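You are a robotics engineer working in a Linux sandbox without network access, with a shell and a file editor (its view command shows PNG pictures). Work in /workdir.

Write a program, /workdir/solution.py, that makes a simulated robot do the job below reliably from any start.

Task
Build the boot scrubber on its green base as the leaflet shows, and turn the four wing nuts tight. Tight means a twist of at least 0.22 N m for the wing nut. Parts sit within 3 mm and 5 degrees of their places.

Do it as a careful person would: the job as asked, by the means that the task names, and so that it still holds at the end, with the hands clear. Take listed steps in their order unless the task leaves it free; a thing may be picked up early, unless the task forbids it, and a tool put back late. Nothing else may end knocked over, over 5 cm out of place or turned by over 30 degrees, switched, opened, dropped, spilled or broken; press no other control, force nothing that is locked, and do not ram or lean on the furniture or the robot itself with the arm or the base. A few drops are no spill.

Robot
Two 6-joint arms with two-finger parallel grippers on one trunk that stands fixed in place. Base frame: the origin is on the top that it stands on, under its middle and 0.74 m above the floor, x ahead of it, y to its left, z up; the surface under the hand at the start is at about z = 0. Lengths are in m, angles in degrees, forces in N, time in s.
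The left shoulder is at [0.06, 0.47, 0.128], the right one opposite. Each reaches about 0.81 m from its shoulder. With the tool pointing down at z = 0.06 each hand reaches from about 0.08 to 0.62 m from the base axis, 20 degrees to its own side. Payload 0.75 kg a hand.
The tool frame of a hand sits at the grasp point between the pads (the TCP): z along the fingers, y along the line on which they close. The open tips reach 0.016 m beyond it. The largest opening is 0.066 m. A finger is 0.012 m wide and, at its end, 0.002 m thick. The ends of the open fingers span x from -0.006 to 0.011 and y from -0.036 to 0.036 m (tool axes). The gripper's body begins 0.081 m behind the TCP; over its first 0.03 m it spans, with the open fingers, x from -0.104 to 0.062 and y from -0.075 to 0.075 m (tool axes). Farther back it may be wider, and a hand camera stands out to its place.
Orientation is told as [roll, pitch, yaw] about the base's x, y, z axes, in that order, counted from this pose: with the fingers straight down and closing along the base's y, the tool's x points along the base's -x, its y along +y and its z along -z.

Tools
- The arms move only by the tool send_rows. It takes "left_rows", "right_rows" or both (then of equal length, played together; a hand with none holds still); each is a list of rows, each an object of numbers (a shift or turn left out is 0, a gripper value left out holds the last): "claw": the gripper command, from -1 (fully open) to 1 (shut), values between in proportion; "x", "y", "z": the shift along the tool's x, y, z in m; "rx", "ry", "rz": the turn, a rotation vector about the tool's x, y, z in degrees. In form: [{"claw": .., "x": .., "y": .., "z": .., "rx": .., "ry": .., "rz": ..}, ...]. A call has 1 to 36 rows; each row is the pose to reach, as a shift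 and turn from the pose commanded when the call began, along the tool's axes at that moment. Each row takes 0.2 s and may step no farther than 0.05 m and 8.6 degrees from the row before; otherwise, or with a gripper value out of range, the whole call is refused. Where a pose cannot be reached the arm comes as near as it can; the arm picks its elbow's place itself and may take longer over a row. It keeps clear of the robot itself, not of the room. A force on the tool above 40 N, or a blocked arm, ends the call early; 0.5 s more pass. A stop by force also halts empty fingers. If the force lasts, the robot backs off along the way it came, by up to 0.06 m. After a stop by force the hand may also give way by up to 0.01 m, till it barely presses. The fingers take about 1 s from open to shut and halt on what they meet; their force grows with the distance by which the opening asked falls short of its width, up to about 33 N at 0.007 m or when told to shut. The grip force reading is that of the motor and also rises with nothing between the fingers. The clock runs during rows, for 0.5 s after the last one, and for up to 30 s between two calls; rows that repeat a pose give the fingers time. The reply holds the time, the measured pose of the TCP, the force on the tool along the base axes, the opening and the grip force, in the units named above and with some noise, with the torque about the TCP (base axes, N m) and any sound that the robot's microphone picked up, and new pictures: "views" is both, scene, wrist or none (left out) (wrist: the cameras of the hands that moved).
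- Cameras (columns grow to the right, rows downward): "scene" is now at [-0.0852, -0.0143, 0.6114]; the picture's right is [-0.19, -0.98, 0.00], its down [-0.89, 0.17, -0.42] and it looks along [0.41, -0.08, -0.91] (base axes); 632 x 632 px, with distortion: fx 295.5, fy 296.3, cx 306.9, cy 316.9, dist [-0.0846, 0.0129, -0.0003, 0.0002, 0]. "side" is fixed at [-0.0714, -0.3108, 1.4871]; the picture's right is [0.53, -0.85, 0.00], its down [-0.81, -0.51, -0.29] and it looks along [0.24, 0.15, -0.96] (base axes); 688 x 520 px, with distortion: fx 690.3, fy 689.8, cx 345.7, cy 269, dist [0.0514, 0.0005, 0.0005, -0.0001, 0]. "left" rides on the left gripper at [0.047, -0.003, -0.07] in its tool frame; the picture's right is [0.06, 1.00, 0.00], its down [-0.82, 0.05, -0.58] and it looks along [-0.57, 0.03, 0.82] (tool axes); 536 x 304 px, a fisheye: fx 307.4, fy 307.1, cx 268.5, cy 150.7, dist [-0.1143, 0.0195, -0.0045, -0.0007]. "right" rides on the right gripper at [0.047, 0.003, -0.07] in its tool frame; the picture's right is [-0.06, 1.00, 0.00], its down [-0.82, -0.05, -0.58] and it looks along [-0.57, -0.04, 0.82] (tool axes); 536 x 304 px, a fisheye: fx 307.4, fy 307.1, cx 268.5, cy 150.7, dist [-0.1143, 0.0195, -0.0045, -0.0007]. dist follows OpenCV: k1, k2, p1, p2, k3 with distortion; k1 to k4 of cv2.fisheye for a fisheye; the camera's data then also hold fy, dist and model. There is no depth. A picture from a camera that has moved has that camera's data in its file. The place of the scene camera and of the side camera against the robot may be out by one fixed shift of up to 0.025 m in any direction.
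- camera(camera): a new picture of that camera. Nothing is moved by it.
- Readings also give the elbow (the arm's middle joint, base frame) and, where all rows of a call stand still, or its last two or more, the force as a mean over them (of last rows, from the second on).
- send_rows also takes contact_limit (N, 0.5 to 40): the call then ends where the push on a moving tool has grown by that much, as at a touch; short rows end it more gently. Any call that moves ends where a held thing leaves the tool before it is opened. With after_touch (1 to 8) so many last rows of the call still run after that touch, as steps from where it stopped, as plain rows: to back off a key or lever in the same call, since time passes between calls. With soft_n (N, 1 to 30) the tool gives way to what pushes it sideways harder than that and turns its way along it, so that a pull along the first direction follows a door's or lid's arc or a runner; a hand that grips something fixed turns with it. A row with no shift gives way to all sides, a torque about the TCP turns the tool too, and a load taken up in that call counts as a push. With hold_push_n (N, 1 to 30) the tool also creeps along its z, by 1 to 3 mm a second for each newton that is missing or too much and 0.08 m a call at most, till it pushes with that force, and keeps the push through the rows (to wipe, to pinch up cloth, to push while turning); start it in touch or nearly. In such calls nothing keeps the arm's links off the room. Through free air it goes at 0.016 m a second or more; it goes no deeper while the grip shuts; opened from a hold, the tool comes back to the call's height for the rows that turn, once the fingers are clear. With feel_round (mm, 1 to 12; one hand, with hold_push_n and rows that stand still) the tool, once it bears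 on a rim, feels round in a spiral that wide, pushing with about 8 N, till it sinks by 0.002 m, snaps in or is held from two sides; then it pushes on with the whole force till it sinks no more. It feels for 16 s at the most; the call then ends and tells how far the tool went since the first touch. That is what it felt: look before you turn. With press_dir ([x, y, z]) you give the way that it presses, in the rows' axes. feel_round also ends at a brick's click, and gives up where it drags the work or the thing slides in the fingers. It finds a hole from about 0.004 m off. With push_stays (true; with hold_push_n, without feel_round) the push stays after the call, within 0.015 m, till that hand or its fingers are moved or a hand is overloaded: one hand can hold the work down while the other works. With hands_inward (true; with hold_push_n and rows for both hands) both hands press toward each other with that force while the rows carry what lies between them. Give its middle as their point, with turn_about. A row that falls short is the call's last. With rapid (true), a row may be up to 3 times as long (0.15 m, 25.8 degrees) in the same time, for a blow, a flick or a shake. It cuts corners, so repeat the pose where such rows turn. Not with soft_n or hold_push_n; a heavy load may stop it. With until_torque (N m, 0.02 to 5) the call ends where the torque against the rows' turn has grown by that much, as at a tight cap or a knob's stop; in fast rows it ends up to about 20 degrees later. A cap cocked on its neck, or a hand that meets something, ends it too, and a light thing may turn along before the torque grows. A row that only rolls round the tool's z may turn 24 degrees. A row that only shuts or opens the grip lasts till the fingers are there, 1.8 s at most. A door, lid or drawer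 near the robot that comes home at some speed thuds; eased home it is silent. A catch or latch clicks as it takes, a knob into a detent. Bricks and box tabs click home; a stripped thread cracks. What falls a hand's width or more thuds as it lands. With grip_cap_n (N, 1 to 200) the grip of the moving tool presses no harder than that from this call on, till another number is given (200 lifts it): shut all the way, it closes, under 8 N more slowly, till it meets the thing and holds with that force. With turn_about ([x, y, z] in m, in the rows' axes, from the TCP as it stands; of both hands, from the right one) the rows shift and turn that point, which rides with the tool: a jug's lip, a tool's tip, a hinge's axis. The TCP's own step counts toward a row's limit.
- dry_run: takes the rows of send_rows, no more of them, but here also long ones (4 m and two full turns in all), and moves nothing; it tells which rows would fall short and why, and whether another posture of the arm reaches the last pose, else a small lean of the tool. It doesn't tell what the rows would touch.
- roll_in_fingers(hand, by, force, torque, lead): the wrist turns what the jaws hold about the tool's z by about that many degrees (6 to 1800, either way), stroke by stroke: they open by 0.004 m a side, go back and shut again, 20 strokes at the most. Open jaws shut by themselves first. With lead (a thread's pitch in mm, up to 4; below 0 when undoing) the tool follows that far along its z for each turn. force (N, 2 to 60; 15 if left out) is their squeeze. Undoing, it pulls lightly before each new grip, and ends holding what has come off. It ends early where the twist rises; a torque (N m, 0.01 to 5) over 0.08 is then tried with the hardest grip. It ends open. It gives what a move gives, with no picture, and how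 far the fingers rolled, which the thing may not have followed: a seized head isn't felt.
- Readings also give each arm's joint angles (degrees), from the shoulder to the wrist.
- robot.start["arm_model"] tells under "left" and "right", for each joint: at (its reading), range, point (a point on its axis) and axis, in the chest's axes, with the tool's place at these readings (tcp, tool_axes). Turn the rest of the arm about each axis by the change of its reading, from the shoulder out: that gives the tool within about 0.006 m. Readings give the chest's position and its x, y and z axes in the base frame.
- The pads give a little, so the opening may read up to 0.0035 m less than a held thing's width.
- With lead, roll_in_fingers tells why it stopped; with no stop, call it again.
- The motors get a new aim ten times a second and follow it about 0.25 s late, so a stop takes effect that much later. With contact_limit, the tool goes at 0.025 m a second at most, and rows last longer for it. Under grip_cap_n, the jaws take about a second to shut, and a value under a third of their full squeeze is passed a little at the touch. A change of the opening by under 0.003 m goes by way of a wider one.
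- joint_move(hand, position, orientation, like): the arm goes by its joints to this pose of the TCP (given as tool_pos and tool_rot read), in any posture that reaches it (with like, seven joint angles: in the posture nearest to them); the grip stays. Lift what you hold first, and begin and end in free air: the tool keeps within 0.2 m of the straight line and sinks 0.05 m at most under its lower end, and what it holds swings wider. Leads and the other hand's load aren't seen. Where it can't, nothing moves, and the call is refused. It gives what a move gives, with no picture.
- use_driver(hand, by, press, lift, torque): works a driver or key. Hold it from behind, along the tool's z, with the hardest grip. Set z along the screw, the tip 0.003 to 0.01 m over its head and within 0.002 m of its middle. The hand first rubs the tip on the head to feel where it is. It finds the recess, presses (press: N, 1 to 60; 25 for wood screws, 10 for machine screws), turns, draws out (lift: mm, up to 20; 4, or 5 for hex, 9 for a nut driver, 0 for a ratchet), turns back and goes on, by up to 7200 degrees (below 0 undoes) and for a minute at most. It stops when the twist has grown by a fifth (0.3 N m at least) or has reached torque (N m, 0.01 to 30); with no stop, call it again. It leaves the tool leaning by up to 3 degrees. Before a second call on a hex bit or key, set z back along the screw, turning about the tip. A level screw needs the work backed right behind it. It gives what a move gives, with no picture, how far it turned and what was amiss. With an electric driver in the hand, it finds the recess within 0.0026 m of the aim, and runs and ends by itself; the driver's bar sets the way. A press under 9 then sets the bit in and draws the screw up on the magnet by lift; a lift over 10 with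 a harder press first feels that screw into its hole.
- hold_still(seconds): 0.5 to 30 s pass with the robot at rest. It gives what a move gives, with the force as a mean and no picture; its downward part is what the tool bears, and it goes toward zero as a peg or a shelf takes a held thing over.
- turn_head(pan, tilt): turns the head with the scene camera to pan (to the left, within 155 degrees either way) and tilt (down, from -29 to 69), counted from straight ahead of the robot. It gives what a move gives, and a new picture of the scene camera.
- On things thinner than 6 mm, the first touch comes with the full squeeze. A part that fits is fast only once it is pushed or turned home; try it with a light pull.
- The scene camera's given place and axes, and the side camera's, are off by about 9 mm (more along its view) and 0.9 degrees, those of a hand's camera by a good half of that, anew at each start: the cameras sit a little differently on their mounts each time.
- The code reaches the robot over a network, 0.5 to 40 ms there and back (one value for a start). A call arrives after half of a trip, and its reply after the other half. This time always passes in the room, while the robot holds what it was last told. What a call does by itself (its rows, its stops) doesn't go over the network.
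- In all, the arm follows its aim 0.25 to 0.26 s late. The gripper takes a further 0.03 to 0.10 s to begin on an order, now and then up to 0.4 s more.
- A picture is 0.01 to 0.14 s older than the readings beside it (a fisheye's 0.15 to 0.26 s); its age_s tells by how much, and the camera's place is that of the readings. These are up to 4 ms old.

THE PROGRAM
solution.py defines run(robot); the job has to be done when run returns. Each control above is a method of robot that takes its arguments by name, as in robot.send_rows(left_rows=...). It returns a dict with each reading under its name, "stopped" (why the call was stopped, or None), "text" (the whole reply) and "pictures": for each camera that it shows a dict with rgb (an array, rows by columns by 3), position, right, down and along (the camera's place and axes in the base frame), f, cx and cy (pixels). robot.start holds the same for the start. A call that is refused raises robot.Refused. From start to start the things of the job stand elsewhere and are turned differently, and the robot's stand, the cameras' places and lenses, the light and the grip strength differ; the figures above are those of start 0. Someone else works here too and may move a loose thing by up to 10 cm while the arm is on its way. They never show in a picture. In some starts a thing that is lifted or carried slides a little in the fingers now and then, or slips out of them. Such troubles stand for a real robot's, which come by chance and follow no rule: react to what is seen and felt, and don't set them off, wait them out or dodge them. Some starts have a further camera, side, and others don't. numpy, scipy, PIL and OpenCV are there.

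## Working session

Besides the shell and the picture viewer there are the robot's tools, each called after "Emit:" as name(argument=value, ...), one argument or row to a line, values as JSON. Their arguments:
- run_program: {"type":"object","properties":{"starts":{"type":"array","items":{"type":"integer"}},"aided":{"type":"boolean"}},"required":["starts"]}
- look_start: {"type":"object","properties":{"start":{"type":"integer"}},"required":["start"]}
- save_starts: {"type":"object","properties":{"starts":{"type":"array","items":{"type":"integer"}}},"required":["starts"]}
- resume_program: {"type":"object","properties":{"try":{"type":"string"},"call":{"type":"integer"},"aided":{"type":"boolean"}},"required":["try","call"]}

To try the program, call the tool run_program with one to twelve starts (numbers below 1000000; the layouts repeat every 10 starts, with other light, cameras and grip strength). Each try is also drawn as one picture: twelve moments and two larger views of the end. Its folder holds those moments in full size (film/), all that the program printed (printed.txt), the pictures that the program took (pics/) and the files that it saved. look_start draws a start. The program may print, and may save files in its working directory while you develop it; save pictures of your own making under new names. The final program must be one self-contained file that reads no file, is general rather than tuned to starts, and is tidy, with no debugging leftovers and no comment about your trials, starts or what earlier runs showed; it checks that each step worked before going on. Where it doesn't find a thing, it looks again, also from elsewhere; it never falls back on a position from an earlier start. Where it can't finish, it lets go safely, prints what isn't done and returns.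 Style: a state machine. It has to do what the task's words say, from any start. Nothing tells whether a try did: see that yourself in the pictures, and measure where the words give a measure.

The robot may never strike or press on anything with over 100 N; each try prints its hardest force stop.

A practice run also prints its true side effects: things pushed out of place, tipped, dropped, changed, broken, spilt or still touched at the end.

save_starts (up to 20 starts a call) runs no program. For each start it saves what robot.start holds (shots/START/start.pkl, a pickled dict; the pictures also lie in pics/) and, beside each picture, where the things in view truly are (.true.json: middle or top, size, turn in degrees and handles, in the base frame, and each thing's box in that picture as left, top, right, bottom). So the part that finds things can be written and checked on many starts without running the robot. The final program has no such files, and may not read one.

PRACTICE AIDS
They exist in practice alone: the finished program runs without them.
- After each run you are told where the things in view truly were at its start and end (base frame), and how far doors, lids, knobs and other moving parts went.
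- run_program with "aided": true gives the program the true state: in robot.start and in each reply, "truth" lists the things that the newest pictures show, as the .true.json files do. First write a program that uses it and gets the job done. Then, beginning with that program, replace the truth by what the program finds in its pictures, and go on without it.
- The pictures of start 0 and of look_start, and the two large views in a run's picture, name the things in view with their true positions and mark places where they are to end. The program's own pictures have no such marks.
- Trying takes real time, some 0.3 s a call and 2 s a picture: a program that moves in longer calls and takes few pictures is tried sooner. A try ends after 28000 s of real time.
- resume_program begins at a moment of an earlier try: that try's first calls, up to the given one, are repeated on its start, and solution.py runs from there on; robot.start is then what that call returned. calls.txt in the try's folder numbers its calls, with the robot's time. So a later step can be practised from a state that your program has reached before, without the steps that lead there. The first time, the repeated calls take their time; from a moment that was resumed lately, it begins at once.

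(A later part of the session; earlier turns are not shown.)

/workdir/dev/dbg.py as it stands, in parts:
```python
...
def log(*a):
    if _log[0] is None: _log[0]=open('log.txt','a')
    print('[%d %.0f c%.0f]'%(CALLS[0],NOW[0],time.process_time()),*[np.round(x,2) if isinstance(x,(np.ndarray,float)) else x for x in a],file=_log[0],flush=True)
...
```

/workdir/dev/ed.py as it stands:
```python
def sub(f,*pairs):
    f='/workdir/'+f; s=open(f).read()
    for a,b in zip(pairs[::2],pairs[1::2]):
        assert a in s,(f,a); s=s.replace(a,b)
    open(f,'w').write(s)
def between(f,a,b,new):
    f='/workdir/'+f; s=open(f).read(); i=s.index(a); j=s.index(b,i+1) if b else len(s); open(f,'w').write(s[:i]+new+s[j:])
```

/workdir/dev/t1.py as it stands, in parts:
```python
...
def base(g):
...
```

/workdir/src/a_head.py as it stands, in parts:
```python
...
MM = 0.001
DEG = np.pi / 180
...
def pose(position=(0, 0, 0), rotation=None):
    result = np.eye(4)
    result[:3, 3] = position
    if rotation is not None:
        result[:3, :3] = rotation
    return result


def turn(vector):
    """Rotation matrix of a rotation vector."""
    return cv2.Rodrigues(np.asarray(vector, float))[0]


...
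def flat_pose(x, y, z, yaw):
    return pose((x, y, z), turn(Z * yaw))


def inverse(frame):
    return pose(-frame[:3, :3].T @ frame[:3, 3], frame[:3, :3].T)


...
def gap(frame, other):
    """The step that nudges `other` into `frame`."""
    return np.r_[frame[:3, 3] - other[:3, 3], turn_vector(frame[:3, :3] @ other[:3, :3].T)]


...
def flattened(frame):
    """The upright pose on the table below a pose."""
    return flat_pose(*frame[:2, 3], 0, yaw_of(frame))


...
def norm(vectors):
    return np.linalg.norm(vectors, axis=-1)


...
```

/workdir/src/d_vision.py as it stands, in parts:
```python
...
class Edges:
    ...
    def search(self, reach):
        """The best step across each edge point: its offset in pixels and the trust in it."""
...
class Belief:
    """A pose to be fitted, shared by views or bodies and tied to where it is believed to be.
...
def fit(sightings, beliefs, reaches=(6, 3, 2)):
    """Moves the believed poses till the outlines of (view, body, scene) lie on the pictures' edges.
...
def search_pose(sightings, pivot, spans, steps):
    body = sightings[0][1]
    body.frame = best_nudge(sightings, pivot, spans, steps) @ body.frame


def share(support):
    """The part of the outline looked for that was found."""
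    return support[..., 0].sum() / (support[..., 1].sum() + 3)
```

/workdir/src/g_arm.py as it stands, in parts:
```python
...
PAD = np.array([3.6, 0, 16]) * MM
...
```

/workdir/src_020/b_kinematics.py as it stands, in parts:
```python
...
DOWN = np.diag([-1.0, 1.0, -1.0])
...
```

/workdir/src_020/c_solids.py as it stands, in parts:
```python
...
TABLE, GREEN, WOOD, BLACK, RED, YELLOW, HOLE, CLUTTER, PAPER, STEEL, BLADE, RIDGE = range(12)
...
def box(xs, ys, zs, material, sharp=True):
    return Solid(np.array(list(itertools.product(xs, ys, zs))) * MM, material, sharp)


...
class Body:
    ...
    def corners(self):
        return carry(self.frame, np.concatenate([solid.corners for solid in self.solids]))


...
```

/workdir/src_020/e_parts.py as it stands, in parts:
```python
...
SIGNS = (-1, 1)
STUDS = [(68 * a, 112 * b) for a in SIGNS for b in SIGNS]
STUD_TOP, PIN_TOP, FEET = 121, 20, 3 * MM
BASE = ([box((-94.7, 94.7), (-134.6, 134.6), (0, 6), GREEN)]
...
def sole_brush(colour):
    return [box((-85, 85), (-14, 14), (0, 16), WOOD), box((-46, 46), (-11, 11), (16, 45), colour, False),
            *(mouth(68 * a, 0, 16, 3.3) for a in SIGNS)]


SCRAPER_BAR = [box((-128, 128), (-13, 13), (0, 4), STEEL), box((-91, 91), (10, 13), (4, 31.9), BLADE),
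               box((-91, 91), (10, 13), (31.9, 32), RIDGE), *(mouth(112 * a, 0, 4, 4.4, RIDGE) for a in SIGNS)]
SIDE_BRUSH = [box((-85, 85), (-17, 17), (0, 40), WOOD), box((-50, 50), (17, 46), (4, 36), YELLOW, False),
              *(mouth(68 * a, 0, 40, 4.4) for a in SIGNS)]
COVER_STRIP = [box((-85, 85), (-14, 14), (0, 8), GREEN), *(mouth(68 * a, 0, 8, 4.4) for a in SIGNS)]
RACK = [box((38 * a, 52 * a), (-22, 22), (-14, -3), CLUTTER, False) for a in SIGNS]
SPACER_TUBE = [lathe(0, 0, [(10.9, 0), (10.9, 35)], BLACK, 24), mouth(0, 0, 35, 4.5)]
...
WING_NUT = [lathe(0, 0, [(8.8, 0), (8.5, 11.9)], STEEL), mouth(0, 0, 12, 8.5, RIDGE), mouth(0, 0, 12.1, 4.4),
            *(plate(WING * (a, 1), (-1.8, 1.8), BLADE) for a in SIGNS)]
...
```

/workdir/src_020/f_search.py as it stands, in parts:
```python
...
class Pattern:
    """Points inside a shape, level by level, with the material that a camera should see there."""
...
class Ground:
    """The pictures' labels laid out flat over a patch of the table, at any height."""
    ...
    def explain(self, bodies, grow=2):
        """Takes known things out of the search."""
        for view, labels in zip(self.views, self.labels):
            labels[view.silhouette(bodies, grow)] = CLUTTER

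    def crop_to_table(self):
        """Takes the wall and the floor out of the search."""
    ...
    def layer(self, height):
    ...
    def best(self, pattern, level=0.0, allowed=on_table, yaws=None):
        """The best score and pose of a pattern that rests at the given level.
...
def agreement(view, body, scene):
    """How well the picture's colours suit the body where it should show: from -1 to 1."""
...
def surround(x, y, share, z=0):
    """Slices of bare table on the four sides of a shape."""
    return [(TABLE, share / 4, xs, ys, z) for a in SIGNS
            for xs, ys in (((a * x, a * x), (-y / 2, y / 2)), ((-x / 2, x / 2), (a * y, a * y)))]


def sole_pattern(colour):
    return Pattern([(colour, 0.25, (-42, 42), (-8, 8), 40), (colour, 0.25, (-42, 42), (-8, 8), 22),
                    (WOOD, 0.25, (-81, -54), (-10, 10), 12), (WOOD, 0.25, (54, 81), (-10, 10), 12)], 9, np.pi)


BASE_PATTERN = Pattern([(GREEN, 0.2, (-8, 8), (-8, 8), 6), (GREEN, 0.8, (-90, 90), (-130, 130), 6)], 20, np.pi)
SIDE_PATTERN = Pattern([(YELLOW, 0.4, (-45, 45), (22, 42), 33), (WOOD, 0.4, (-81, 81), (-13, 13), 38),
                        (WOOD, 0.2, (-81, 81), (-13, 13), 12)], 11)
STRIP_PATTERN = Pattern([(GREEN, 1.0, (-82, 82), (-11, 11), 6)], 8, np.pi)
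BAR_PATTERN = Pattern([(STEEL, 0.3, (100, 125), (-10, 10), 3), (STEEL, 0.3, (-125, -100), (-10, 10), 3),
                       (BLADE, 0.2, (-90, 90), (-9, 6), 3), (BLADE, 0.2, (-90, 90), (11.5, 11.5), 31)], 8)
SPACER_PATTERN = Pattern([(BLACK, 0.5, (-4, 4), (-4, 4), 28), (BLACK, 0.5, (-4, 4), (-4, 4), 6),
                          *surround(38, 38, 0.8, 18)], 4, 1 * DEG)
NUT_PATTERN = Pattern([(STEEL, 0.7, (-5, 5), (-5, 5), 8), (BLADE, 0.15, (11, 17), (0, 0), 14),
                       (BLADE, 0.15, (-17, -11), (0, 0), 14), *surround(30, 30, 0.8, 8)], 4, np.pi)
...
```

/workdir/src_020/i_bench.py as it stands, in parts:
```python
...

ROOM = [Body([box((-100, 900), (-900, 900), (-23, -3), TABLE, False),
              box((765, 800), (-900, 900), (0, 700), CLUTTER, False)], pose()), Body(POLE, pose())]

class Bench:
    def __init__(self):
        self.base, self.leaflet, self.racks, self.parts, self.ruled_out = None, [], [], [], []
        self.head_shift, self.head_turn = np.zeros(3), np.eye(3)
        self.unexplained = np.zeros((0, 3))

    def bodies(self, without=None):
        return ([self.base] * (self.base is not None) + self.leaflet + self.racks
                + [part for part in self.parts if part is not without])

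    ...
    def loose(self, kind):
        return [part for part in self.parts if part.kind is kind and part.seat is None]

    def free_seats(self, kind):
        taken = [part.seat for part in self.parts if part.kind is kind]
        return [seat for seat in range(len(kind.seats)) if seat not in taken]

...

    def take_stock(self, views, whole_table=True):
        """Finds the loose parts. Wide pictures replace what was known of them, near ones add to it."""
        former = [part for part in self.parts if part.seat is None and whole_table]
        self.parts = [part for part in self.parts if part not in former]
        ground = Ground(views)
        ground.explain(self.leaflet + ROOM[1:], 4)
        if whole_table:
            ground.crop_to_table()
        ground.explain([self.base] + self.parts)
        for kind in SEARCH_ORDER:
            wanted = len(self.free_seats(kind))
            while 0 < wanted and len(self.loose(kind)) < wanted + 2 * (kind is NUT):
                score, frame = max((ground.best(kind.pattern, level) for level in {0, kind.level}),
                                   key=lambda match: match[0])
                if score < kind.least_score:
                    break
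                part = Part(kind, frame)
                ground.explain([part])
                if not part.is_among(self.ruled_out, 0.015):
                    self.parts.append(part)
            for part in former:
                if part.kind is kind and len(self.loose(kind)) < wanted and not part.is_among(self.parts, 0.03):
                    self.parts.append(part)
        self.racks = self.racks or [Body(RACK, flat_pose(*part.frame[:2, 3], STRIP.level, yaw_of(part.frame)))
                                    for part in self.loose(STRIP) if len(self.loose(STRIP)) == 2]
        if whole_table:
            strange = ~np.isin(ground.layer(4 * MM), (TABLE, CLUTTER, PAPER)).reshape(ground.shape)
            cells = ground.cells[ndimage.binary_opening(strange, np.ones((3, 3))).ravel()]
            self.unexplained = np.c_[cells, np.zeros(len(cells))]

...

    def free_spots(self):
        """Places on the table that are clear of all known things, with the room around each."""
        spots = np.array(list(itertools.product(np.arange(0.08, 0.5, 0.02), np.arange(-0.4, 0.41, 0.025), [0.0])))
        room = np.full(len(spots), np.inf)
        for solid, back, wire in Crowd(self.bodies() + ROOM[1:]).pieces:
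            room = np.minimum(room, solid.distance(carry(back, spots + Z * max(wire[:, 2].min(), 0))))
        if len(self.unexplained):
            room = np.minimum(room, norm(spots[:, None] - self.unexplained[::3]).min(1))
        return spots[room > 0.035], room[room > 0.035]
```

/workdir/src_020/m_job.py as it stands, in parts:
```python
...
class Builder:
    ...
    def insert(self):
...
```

View /workdir/v/m.png

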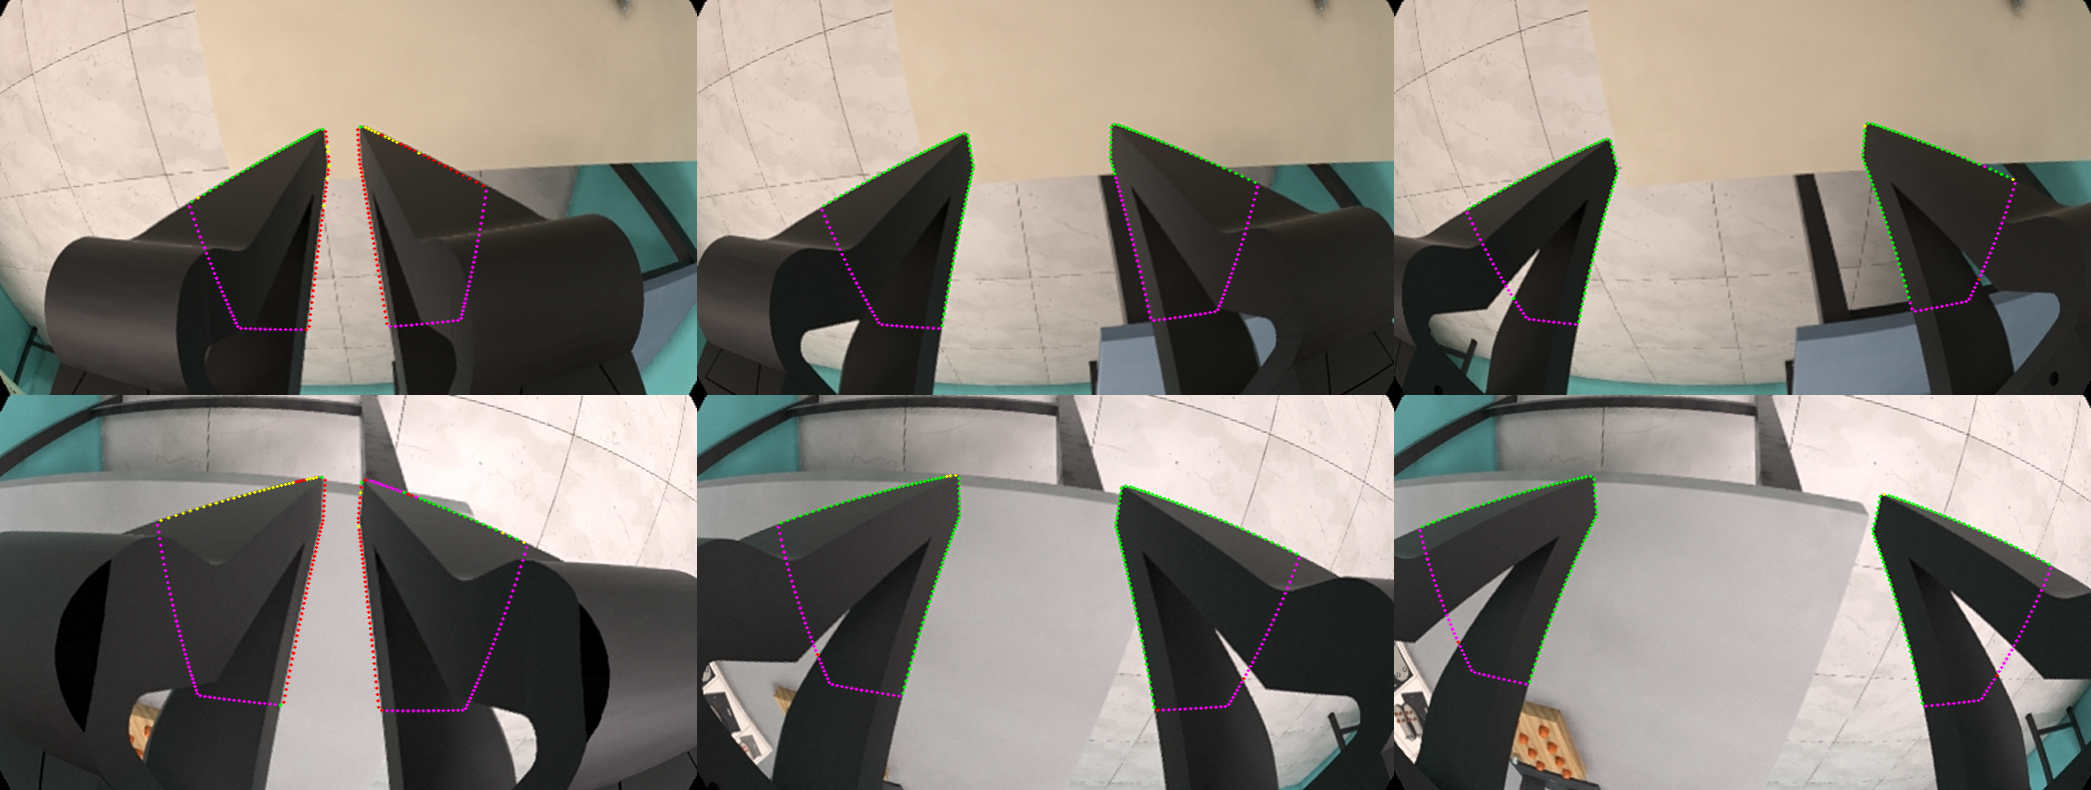

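```bash
cd /workdir/dev; cat > /workdir/src/h_kinds.py <<'E'
# ---------------------------------------------------------------- the kinds of part and their places

RIGHTING_LEAN = 35 * DEG


class Grip:
    """A way to hold a part: the middle of the fingertips goes to `point` (mm, in the part's frame).

    With a `roll` the fingers take a fallen part by its top and bottom. It is then put down leaning,
    as nearly upright as the hand's width allows, and tips onto its foot by itself."""

    def __init__(self, point, width, slack, yaw, tilt, cost, roll=0.0):
        rotation = turn(Z * yaw) @ turn(Y * tilt) @ DOWN
        tip = np.array(point) * MM + turn(X * roll) @ Z * 5 * MM * abs(np.sin(tilt))
        self.tool = pose(tip, turn(X * roll) @ rotation) @ pose(-PAD)
        self.width, self.opening = width * MM, (width + 2 * slack) * MM
        self.tilt, self.cost = abs(tilt), cost + abs(tilt) / (10 * DEG)
        self.lean = pose(rotation=turn(-X * np.sign(roll) * RIGHTING_LEAN))


def grips(points, width, slack, yaws=(0, 180), tilts=(0, 8, -8, 16, -16, 26, -26, 36, -36, 45, -45), roll=0):
    return [Grip(point, width, slack, yaw * DEG, tilt * DEG, 1.5 * rank ** 0.5, roll * DEG)
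            for rank, point in enumerate(points) for yaw in yaws for tilt in tilts]


def hooks(xs, near, far, z):
    """Shut fingers that reach over a bare end of a part, from either side, to draw it nearer."""
    return [Grip((x, y, z), 0, 0, yaw * DEG, -tilt * DEG, 0)
            for x in xs for y, yaw in ((far + 10, 90), (near - 10, -90)) for tilt in (36, 44, 52)]


class Posture:
    """A way in which a part lies, given over a flat pose at which its pattern is to be seen."""

    def __init__(self, pattern, least_score, turned=(0, 0, 0), shift=(0, 0, 0), level=0, yaws=(0,), wobble=0.3):
        """`yaws` are turns that the pattern cannot tell apart; the part may rock about x by `wobble`."""
        self.pattern, self.least_score, self.level = pattern, least_score, level * MM
        self.rest = pose(np.array(shift) * MM, Rotation.from_euler("zyx", turned[::-1], degrees=True).as_matrix())
        self.yaws, self.wobble, self.fallen = np.array(yaws) * DEG, wobble * DEG, any(turned)


class Kind:
    def __init__(self, name, solids, mass, holes, turns, seats, postures, holds, rescues=(), draws=()):
        """`turns` are the yaws that leave the part looking the same; seats are (x, y, z, yaw) on the base.

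        `holds` grip the upright part, `rescues` the fallen one, and `draws` hook one that is out of reach."""
        self.name, self.solids, self.mass, self.postures = name, solids, mass, postures
        self.holes = np.outer(holes, X) * MM
        self.peg = (PIN_TOP if seats[0][2] < PIN_TOP else STUD_TOP) * MM
        self.turns = [flat_pose(0, 0, 0, yaw * DEG) for yaw in turns]
        self.seats = [flat_pose(x * MM, y * MM, z * MM, yaw * DEG) for x, y, z, yaw in seats]
        self.grips, self.rescues, self.draws = sorted(holds, key=lambda grip: grip.cost), rescues, draws


def sole_kind(name, colour, y):
    return Kind(name + " sole brush", sole_brush(colour), 0.07, (-68, 68), (0, 180), [(0, a * y, 6, 0) for a in SIGNS],
                [Posture(sole_pattern(colour), 0.4), Posture(fallen_sole_pattern(colour), 0.4, (-90, 0, 0), (0, 0, 14), wobble=4)],
                grips([(x, 0, 7) for x in (0, 36, -36, 64, -64)], 28, 7),
                grips([(60 * a, 3, 8) for a in SIGNS], 16, 7, roll=90), hooks((-68, 68), -14, 14, 6))


ROUND = range(0, 360, 30)
BLACK_SOLE, RED_SOLE = sole_kind("black", BLACK, 69), sole_kind("red", RED, 23)
BAR = Kind("scraper bar", SCRAPER_BAR, 0.2, (-112, 112), (0,), [(68 * a, 0, 22, -90 * a) for a in SIGNS],
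           [Posture(BAR_PATTERN, 0.35, yaws=(0, 180)), Posture(FALLEN_BAR_PATTERN, 0.35, (-90, 0, 0), (0, -13, 13), yaws=(0, 180))],
           grips([(x, 11.5, 14) for x in (0, 40, -40, 72, -72)], 3, 9),
           grips([(x, 2, 2) for x in (0, 40, -40)], 4, 6, roll=90), hooks((-110, 110), -9, 9, -1))
SPACER = Kind("spacer tube", SPACER_TUBE, 0.02, (0,), ROUND, [(x, y, 26, 0) for x, y in STUDS],
              [Posture(SPACER_PATTERN, 0.3), Posture(FALLEN_SPACER_PATTERN, 0.3, (0, 90, 0), (-17.5, 0, 10.9), yaws=(0, 180))],
              grips([(0, 0, 16)], 21.8, 8, ROUND), grips([(3, 0, 11)], 21.8, 8, (0,), (-45,)) + grips([(3, 0, 11)], 21.8, 8, (180,), (45,)))
SIDE = Kind("side brush", SIDE_BRUSH, 0.16, (-68, 68), (0,), [(0, 112 * a, 61, 90 + 90 * a) for a in SIGNS],
            [Posture(SIDE_PATTERN, 0.45), Posture(FALLEN_SIDE_PATTERN, 0.45, (90, 0, 0), (0, 20, 17))],
            grips([(64 * a, 0, z) for z in (18, 30) for a in SIGNS], 34, 7),
            grips([(66 * a, -5, 20) for a in SIGNS], 40, 7, roll=-90), hooks((-70, 70), -17, 17, 30))
STRIP = Kind("cover strip", COVER_STRIP, 0.04, (-68, 68), (0, 180), [(0, 112 * a, 101, 0) for a in SIGNS],
             [Posture(STRIP_PATTERN, 0.55, level=level) for level in (0, RACK_TOP)],
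             grips([(x, 0, 1.5) for x in (0, 24, -24, 56, -56)], 28, 6), draws=hooks((-68, 68), -14, 14, 0))
NUT = Kind("wing nut", WING_NUT, 0.02, (0,), ROUND, [(x, y, 109, 0) for x, y in STUDS],
           [Posture(NUT_PATTERN, 0.45, yaws=range(0, 180, 30)),
            *(Posture(NUT_PATTERN, 0.35, (-90, 0, roll), (0, -8, 8.7), yaws=ROUND) for roll in (-20, 20)),
            Posture(NUT_PATTERN, 0.35, (-133, 0, 0), (0, -6, 14.3), yaws=ROUND)],
           grips([(0, 0, 3)], 17.5, 7), grips([(0, 2, 6)], 12, 4, roll=90))
STEPS = ((RED_SOLE, BLACK_SOLE), (BAR,), (SPACER,), (SIDE,), (STRIP,), (NUT,))
SEARCH_ORDER = (SIDE, RED_SOLE, BLACK_SOLE, STRIP, BAR, SPACER, NUT)


class Part(Body):
    def __init__(self, kind, frame):
        super().__init__(kind.solids, frame)
        self.kind, self.seat = kind, None

    @property
    def upright(self):
        return self.frame[2, 2] > 0.9

    @property
    def grips(self):
        return self.kind.grips if self.upright else self.kind.rescues

    def is_among(self, parts, radius):
        return any(part.kind is self.kind and norm(part.frame[:2, 3] - self.frame[:2, 3]) < radius for part in parts)


E
cat > /tmp/p2.py <<'E'
import sys; sys.path.insert(0,'/workdir/dev')
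from ed import *
sub('src/e_parts.py','STUD_TOP, PIN_TOP, FEET = 121, 20, 3 * MM','STUD_TOP, PIN_TOP, RACK_TOP, FEET = 121, 20, 14, 3 * MM','(-22, 22), (-14, -3)','(-22, 22), (0, RACK_TOP - 3)')
sub('src/f_search.py','''BASE_PATTERN =''','''def fallen_sole_pattern(colour):
    return Pattern([(colour, 0.4, (-42, 42), (20, 41), 22), (WOOD, 0.3, (-81, 81), (3, 13), 26),
                    (WOOD, 0.15, (-81, -54), (3, 13), 8), (WOOD, 0.15, (54, 81), (3, 13), 8)], 8)


BASE_PATTERN =''','''STRIP_PATTERN =''','''FALLEN_SIDE_PATTERN = Pattern([(YELLOW, 0.25, (-45, 45), (-12, 12), 58), (YELLOW, 0.25, (-45, 45), (-12, 12), 40),
                               (WOOD, 0.25, (-81, -58), (-16, 16), 30), (WOOD, 0.25, (58, 81), (-16, 16), 30)], 11, np.pi)
STRIP_PATTERN =''','''SPACER_PATTERN =''','''FALLEN_BAR_PATTERN = Pattern([(STEEL, 0.5, (-88, 88), (-6, 16), 2), (BLADE, 0.25, (-125, 125), (-11, -11), 6),
                              (BLADE, 0.25, (-125, 125), (-11, -11), 22)], 8)
SPACER_PATTERN =''','''NUT_PATTERN =''','''FALLEN_SPACER_PATTERN = Pattern([(BLACK, 1.0, (-14, 14), (-6, 6), 12), *surround(34, 24, 0.8, 12)], 4, np.pi)
NUT_PATTERN =''')
between('src/i_bench.py','    def take_stock','    def free_spots','''    def postures(self, kind):
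        return [posture for posture in kind.postures if kind in self.upset or not posture.fallen]

    def take_stock(self, views, whole_table=True):
        """Finds the loose parts. Wide pictures replace what was known of them, near ones add to it."""
        former = [part for part in self.parts if part.seat is None and whole_table]
        self.parts = [part for part in self.parts if part not in former]
        ground = Ground(views)
        ground.explain(self.leaflet + ROOM[1:], 4)
        if whole_table:
            ground.crop_to_table()
        ground.explain([self.base] + self.parts)
        for kind in SEARCH_ORDER:
            wanted = len(self.free_seats(kind))
            while 0 < wanted and len(self.loose(kind)) < wanted + 2 * (kind is NUT):
                postures = self.postures(kind)[:1 if kind is NUT else None]
                score, frame, posture = max(((*ground.best(posture.pattern, posture.level), posture)
                                             for posture in postures), key=lambda match: match[0])
                if score < posture.least_score:
                    break
                part = Part(kind, frame @ posture.rest)
                ground.explain([part])
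                if not part.is_among(self.ruled_out, 0.015) and part.corners()[:, 0].max() < WALL:
                    self.parts.append(part)
            for part in former:
                if part.kind is kind and len(self.loose(kind)) < wanted and not part.is_among(self.parts, 0.03):
                    self.parts.append(part)
        if not self.racks and len(self.loose(STRIP)) == 2:
            self.racks = [Body(RACK, flattened(part.frame)) for part in self.loose(STRIP)]
        if whole_table:
            strange = ~np.isin(ground.layer(4 * MM), (TABLE, CLUTTER, PAPER)).reshape(ground.shape)
            cells = ground.cells[ndimage.binary_opening(strange, np.ones((3, 3))).ravel()]
            self.unexplained = np.c_[cells, np.zeros(len(cells))]

    def still_there(self, view, part):
        """Checks a part's measured place in a picture from close above it, and refines it."""
        scene, start = self.bodies(), part.frame
        belief = Belief([part], np.array([1, 1, 0.5]) * MM, np.array([0.1, 0.1, 6 if part.kind is NUT else 1]) * DEG,
                        pose(start[:3, 3]))
        support = fit([(view, part, scene)], [belief], (8, 5, 3, 2))
        steel = part.kind in (BAR, NUT)
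        if (share(support) > 0.3 and norm(gap(part.frame, start)[:3]) < 5 * MM
                and (steel or agreement(view, part, scene) > 0.2)):
            return True
        part.frame = start
        return False

    def try_posture(self, view, part, posture, flat):
        """Fits the part in a posture near a flat pose. Returns the support that it finds, and its pose."""
        kind, trial = part.kind, Part(part.kind, flat @ posture.rest)
        sightings = [(view, trial, self.bodies(part) + [trial])]
        span, swing = (0.007, 15 * DEG) if kind is NUT else (0.012, 1.4 * posture.pattern.yaw_step)
        search_pose(sightings, flat, (span, span, 0, 0, 0, swing * (kind is not SPACER or posture.fallen)),
                    (1.2 * MM,) * 5 + (swing / 4,))
        pivot = trial.frame @ inverse(posture.rest)
        belief = Belief([trial], np.array([3, 3, 1]) * MM, (posture.wobble, 0.3 * DEG, 6 * DEG), pivot)
        return share(fit(sightings, [belief], (6, 4, 3, 2))), trial.frame

    def pinpoint(self, view, part, radius):
        """Measures a loose part in a hand's picture. False if it is not within the radius of its place."""
        kind, centre = part.kind, part.frame[:3, 3]
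        ground = Ground([view], centre, radius + 0.17, 2 * MM)
        ground.explain([body for body in self.bodies(part) if getattr(body, "kind", kind) is kind], 0)
        trials = []
        for posture in self.postures(kind):
            reach = radius + norm(posture.pattern.anchor)
            score, flat = ground.best(posture.pattern, posture.level, lambda cells: norm(cells - centre[:2]) < reach)
            if score < posture.least_score or norm(flat[:2, 3] - centre[:2]) > radius:
                if kind is not BAR or posture.fallen:
                    continue
                flat = flattened(part.frame)
            trials += [self.try_posture(view, part, posture, flat @ flat_pose(0, 0, 0, yaw)) for yaw in posture.yaws]
        support, frame = max(trials, key=lambda pair: pair[0], default=(0, None))
        if support >= LEAST_SUPPORT:
            part.frame = frame
        return support >= LEAST_SUPPORT

    def find_on_pegs(self, view, part, target):
        """Looks for the part anywhere between its seat and the tops of its pegs. True if it is there."""
        kind, scene = part.kind, self.bodies(part)
        travel = kind.peg + self.base.frame[2, 3] - target[2, 3]
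        belief = Belief([view], 1 * MM, 0.2 * DEG)
        fit([(view, self.base, scene)], [belief], (4, 3, 2))
        trials = []
        for height, yaw in itertools.product(np.arange(0, travel, 0.008), kind.postures[0].yaws if kind is NUT else [0]):
            trial = Part(kind, target @ flat_pose(0, 0, height, yaw))
            sightings = [(view, trial, scene + [trial])]
            search_pose(sightings, trial.frame, (0, 0, 0.005, 0, 5 * DEG * (len(kind.holes) > 1), 15 * DEG * (kind is NUT)),
                        (1, 1, MM, 1, 0.7 * DEG, 4 * DEG))
            belief = Belief([trial], np.array([0.5, 0.5, 2]) * MM, np.array([1, 1, 6 if kind is NUT else 0.3]) * DEG)
            trials.append((share(fit(sightings, [belief], (4, 3, 2))), trial.frame))
        support, frame = max(trials, key=lambda pair: pair[0])
        if support >= 0.5:
            part.frame = frame
        return support >= 0.5

''')
sub('src/i_bench.py','''ROOM = [''','''WALL, LEAST_SUPPORT = 0.765, 0.3
ROOM = [''','box((765, 800)','box((WALL / MM, 800)','''        self.unexplained = np.zeros((0, 3))

''','''        self.unexplained, self.upset = np.zeros((0, 3)), set()

''')
E
python3 /tmp/p2.py; python3 - <<'E'
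import numpy as np
from scipy.spatial.transform import Rotation
print(Rotation.from_euler("zyx",(-90,0,20)[::-1],degrees=True).as_matrix().round(2))
print(Rotation.from_euler("zyx",(0,90,0)[::-1],degrees=True).as_matrix().round(2))
E
grep -h "pinpoint.jpg" ../runs/020_start3*/log.txt | head -0; python3 - <<'E'
import re,glob
for f in sorted(glob.glob('/workdir/runs/020_start3*/log.txt')):
    cur=None;out=[]
    for l in open(f):
        m=re.search(r'== inspect (\w+) (.*) seat',l)
        if m: cur=m.group(2)[:3]; sh=[]
        m=re.search(r'pinpoint.jpg (\d+)/(\d+)',l)
        if m: sh.append(int(m.group(1))/(int(m.group(2))+3))
        m=re.search(r'pinpoint (True|False)',l)
        if m: out.append('%s%s%s'%(cur,'+' if m.group(1)=='True' else '-','%.2f'%max(sh) if sh else '')); sh=[]
    print(f[-10:-8],' '.join(out[:60]))
E
```

```text
[[ 0.94 -0.34 -0.  ]
 [ 0.    0.    1.  ]
 [-0.34 -0.94  0.  ]]
[[ 0.  0.  1.]
 [ 0.  1.  0.]
 [-1.  0.  0.]]
30 bla+0.47 red+0.90 red+0.91 red+0.71 bla+0.94 bla+0.82 red+0.77 red+0.76 scr+0.87 scr+0.64 scr- scr- scr- scr- scr+0.63 scr+0.61 scr+0.73 scr+0.67 scr+0.63 scr+0.68 spa+0.79 spa+0.77 spa+0.79 spa+0.79 sid+0.90 sid+0.55 cov+0.89 cov+0.71 win+0.61 win+0.57 win+0.47 win+0.61 win+0.63 win+0.62 win+0.46 win- win- win+0.47 win+0.62 win+0.45 win- win+0.64 win+0.49 win+0.43
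31 bla+0.69 red+0.84 red+0.91 red+0.89 red+0.93 red+0.91 red+0.88 red+0.87 red+0.91 red+0.90
33 red+0.81 bla+0.84 bla+0.95 red+0.80 red-0.08 red- red-0.07 red- red-0.09 red- red-0.06 red- red-0.07 red- red-0.06 red-
34 red+0.77 bla+0.91 red+0.89 bla+0.86 scr+0.61 scr- scr+0.56 spa+0.69 spa+0.74 spa+0.79 spa+0.73 spa+0.79 sid+0.55 sid+0.52 sid+0.60 cov+0.68 cov+0.71 cov+0.97 win+0.42 win- win- win- win+0.63 win+0.47 win- win- win+0.62 win+0.64 win+0.46 win+0.46 win+0.49 win+0.42
35 bla+0.95 red+0.74 red+0.84 red+0.78 bla+0.97 scr+0.61 scr+0.58 spa+0.84 spa+0.78 spa+0.80 spa+0.80 spa+0.80 spa+0.76 spa+0.79 sid+0.91 sid+0.53 sid+0.55 sid+0.93 cov+0.76 cov+0.72 cov+0.98 win+0.54 win+0.63 win- win+0.51 win+0.38 win+0.37 win+0.44 win- win- win- win- win+0.58 win+0.48 win+0.44 win+0.58
36 bla+0.83 red+0.82 red+0.67 red- red- bla+0.88 red+0.91 scr+0.86 scr- scr- scr- scr- scr- scr- scr- scr- scr- scr- scr- scr- scr- scr- scr- scr- scr- scr- scr- scr- scr-
38 
39 bla+0.89 bla+0.94 red+0.90 red+0.78 scr+0.65 scr+0.55 spa+0.76 spa+0.84 spa+0.79 spa+0.82 spa+0.85 sid+0.79 sid+0.71 sid+0.61 cov+0.75 cov+0.79 cov+0.95 win+0.47 win- win- win+0.63 win+0.48 win- win+0.49 win+0.58 win+0.63 win+0.64 win- win+0.51 win+0.56
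```

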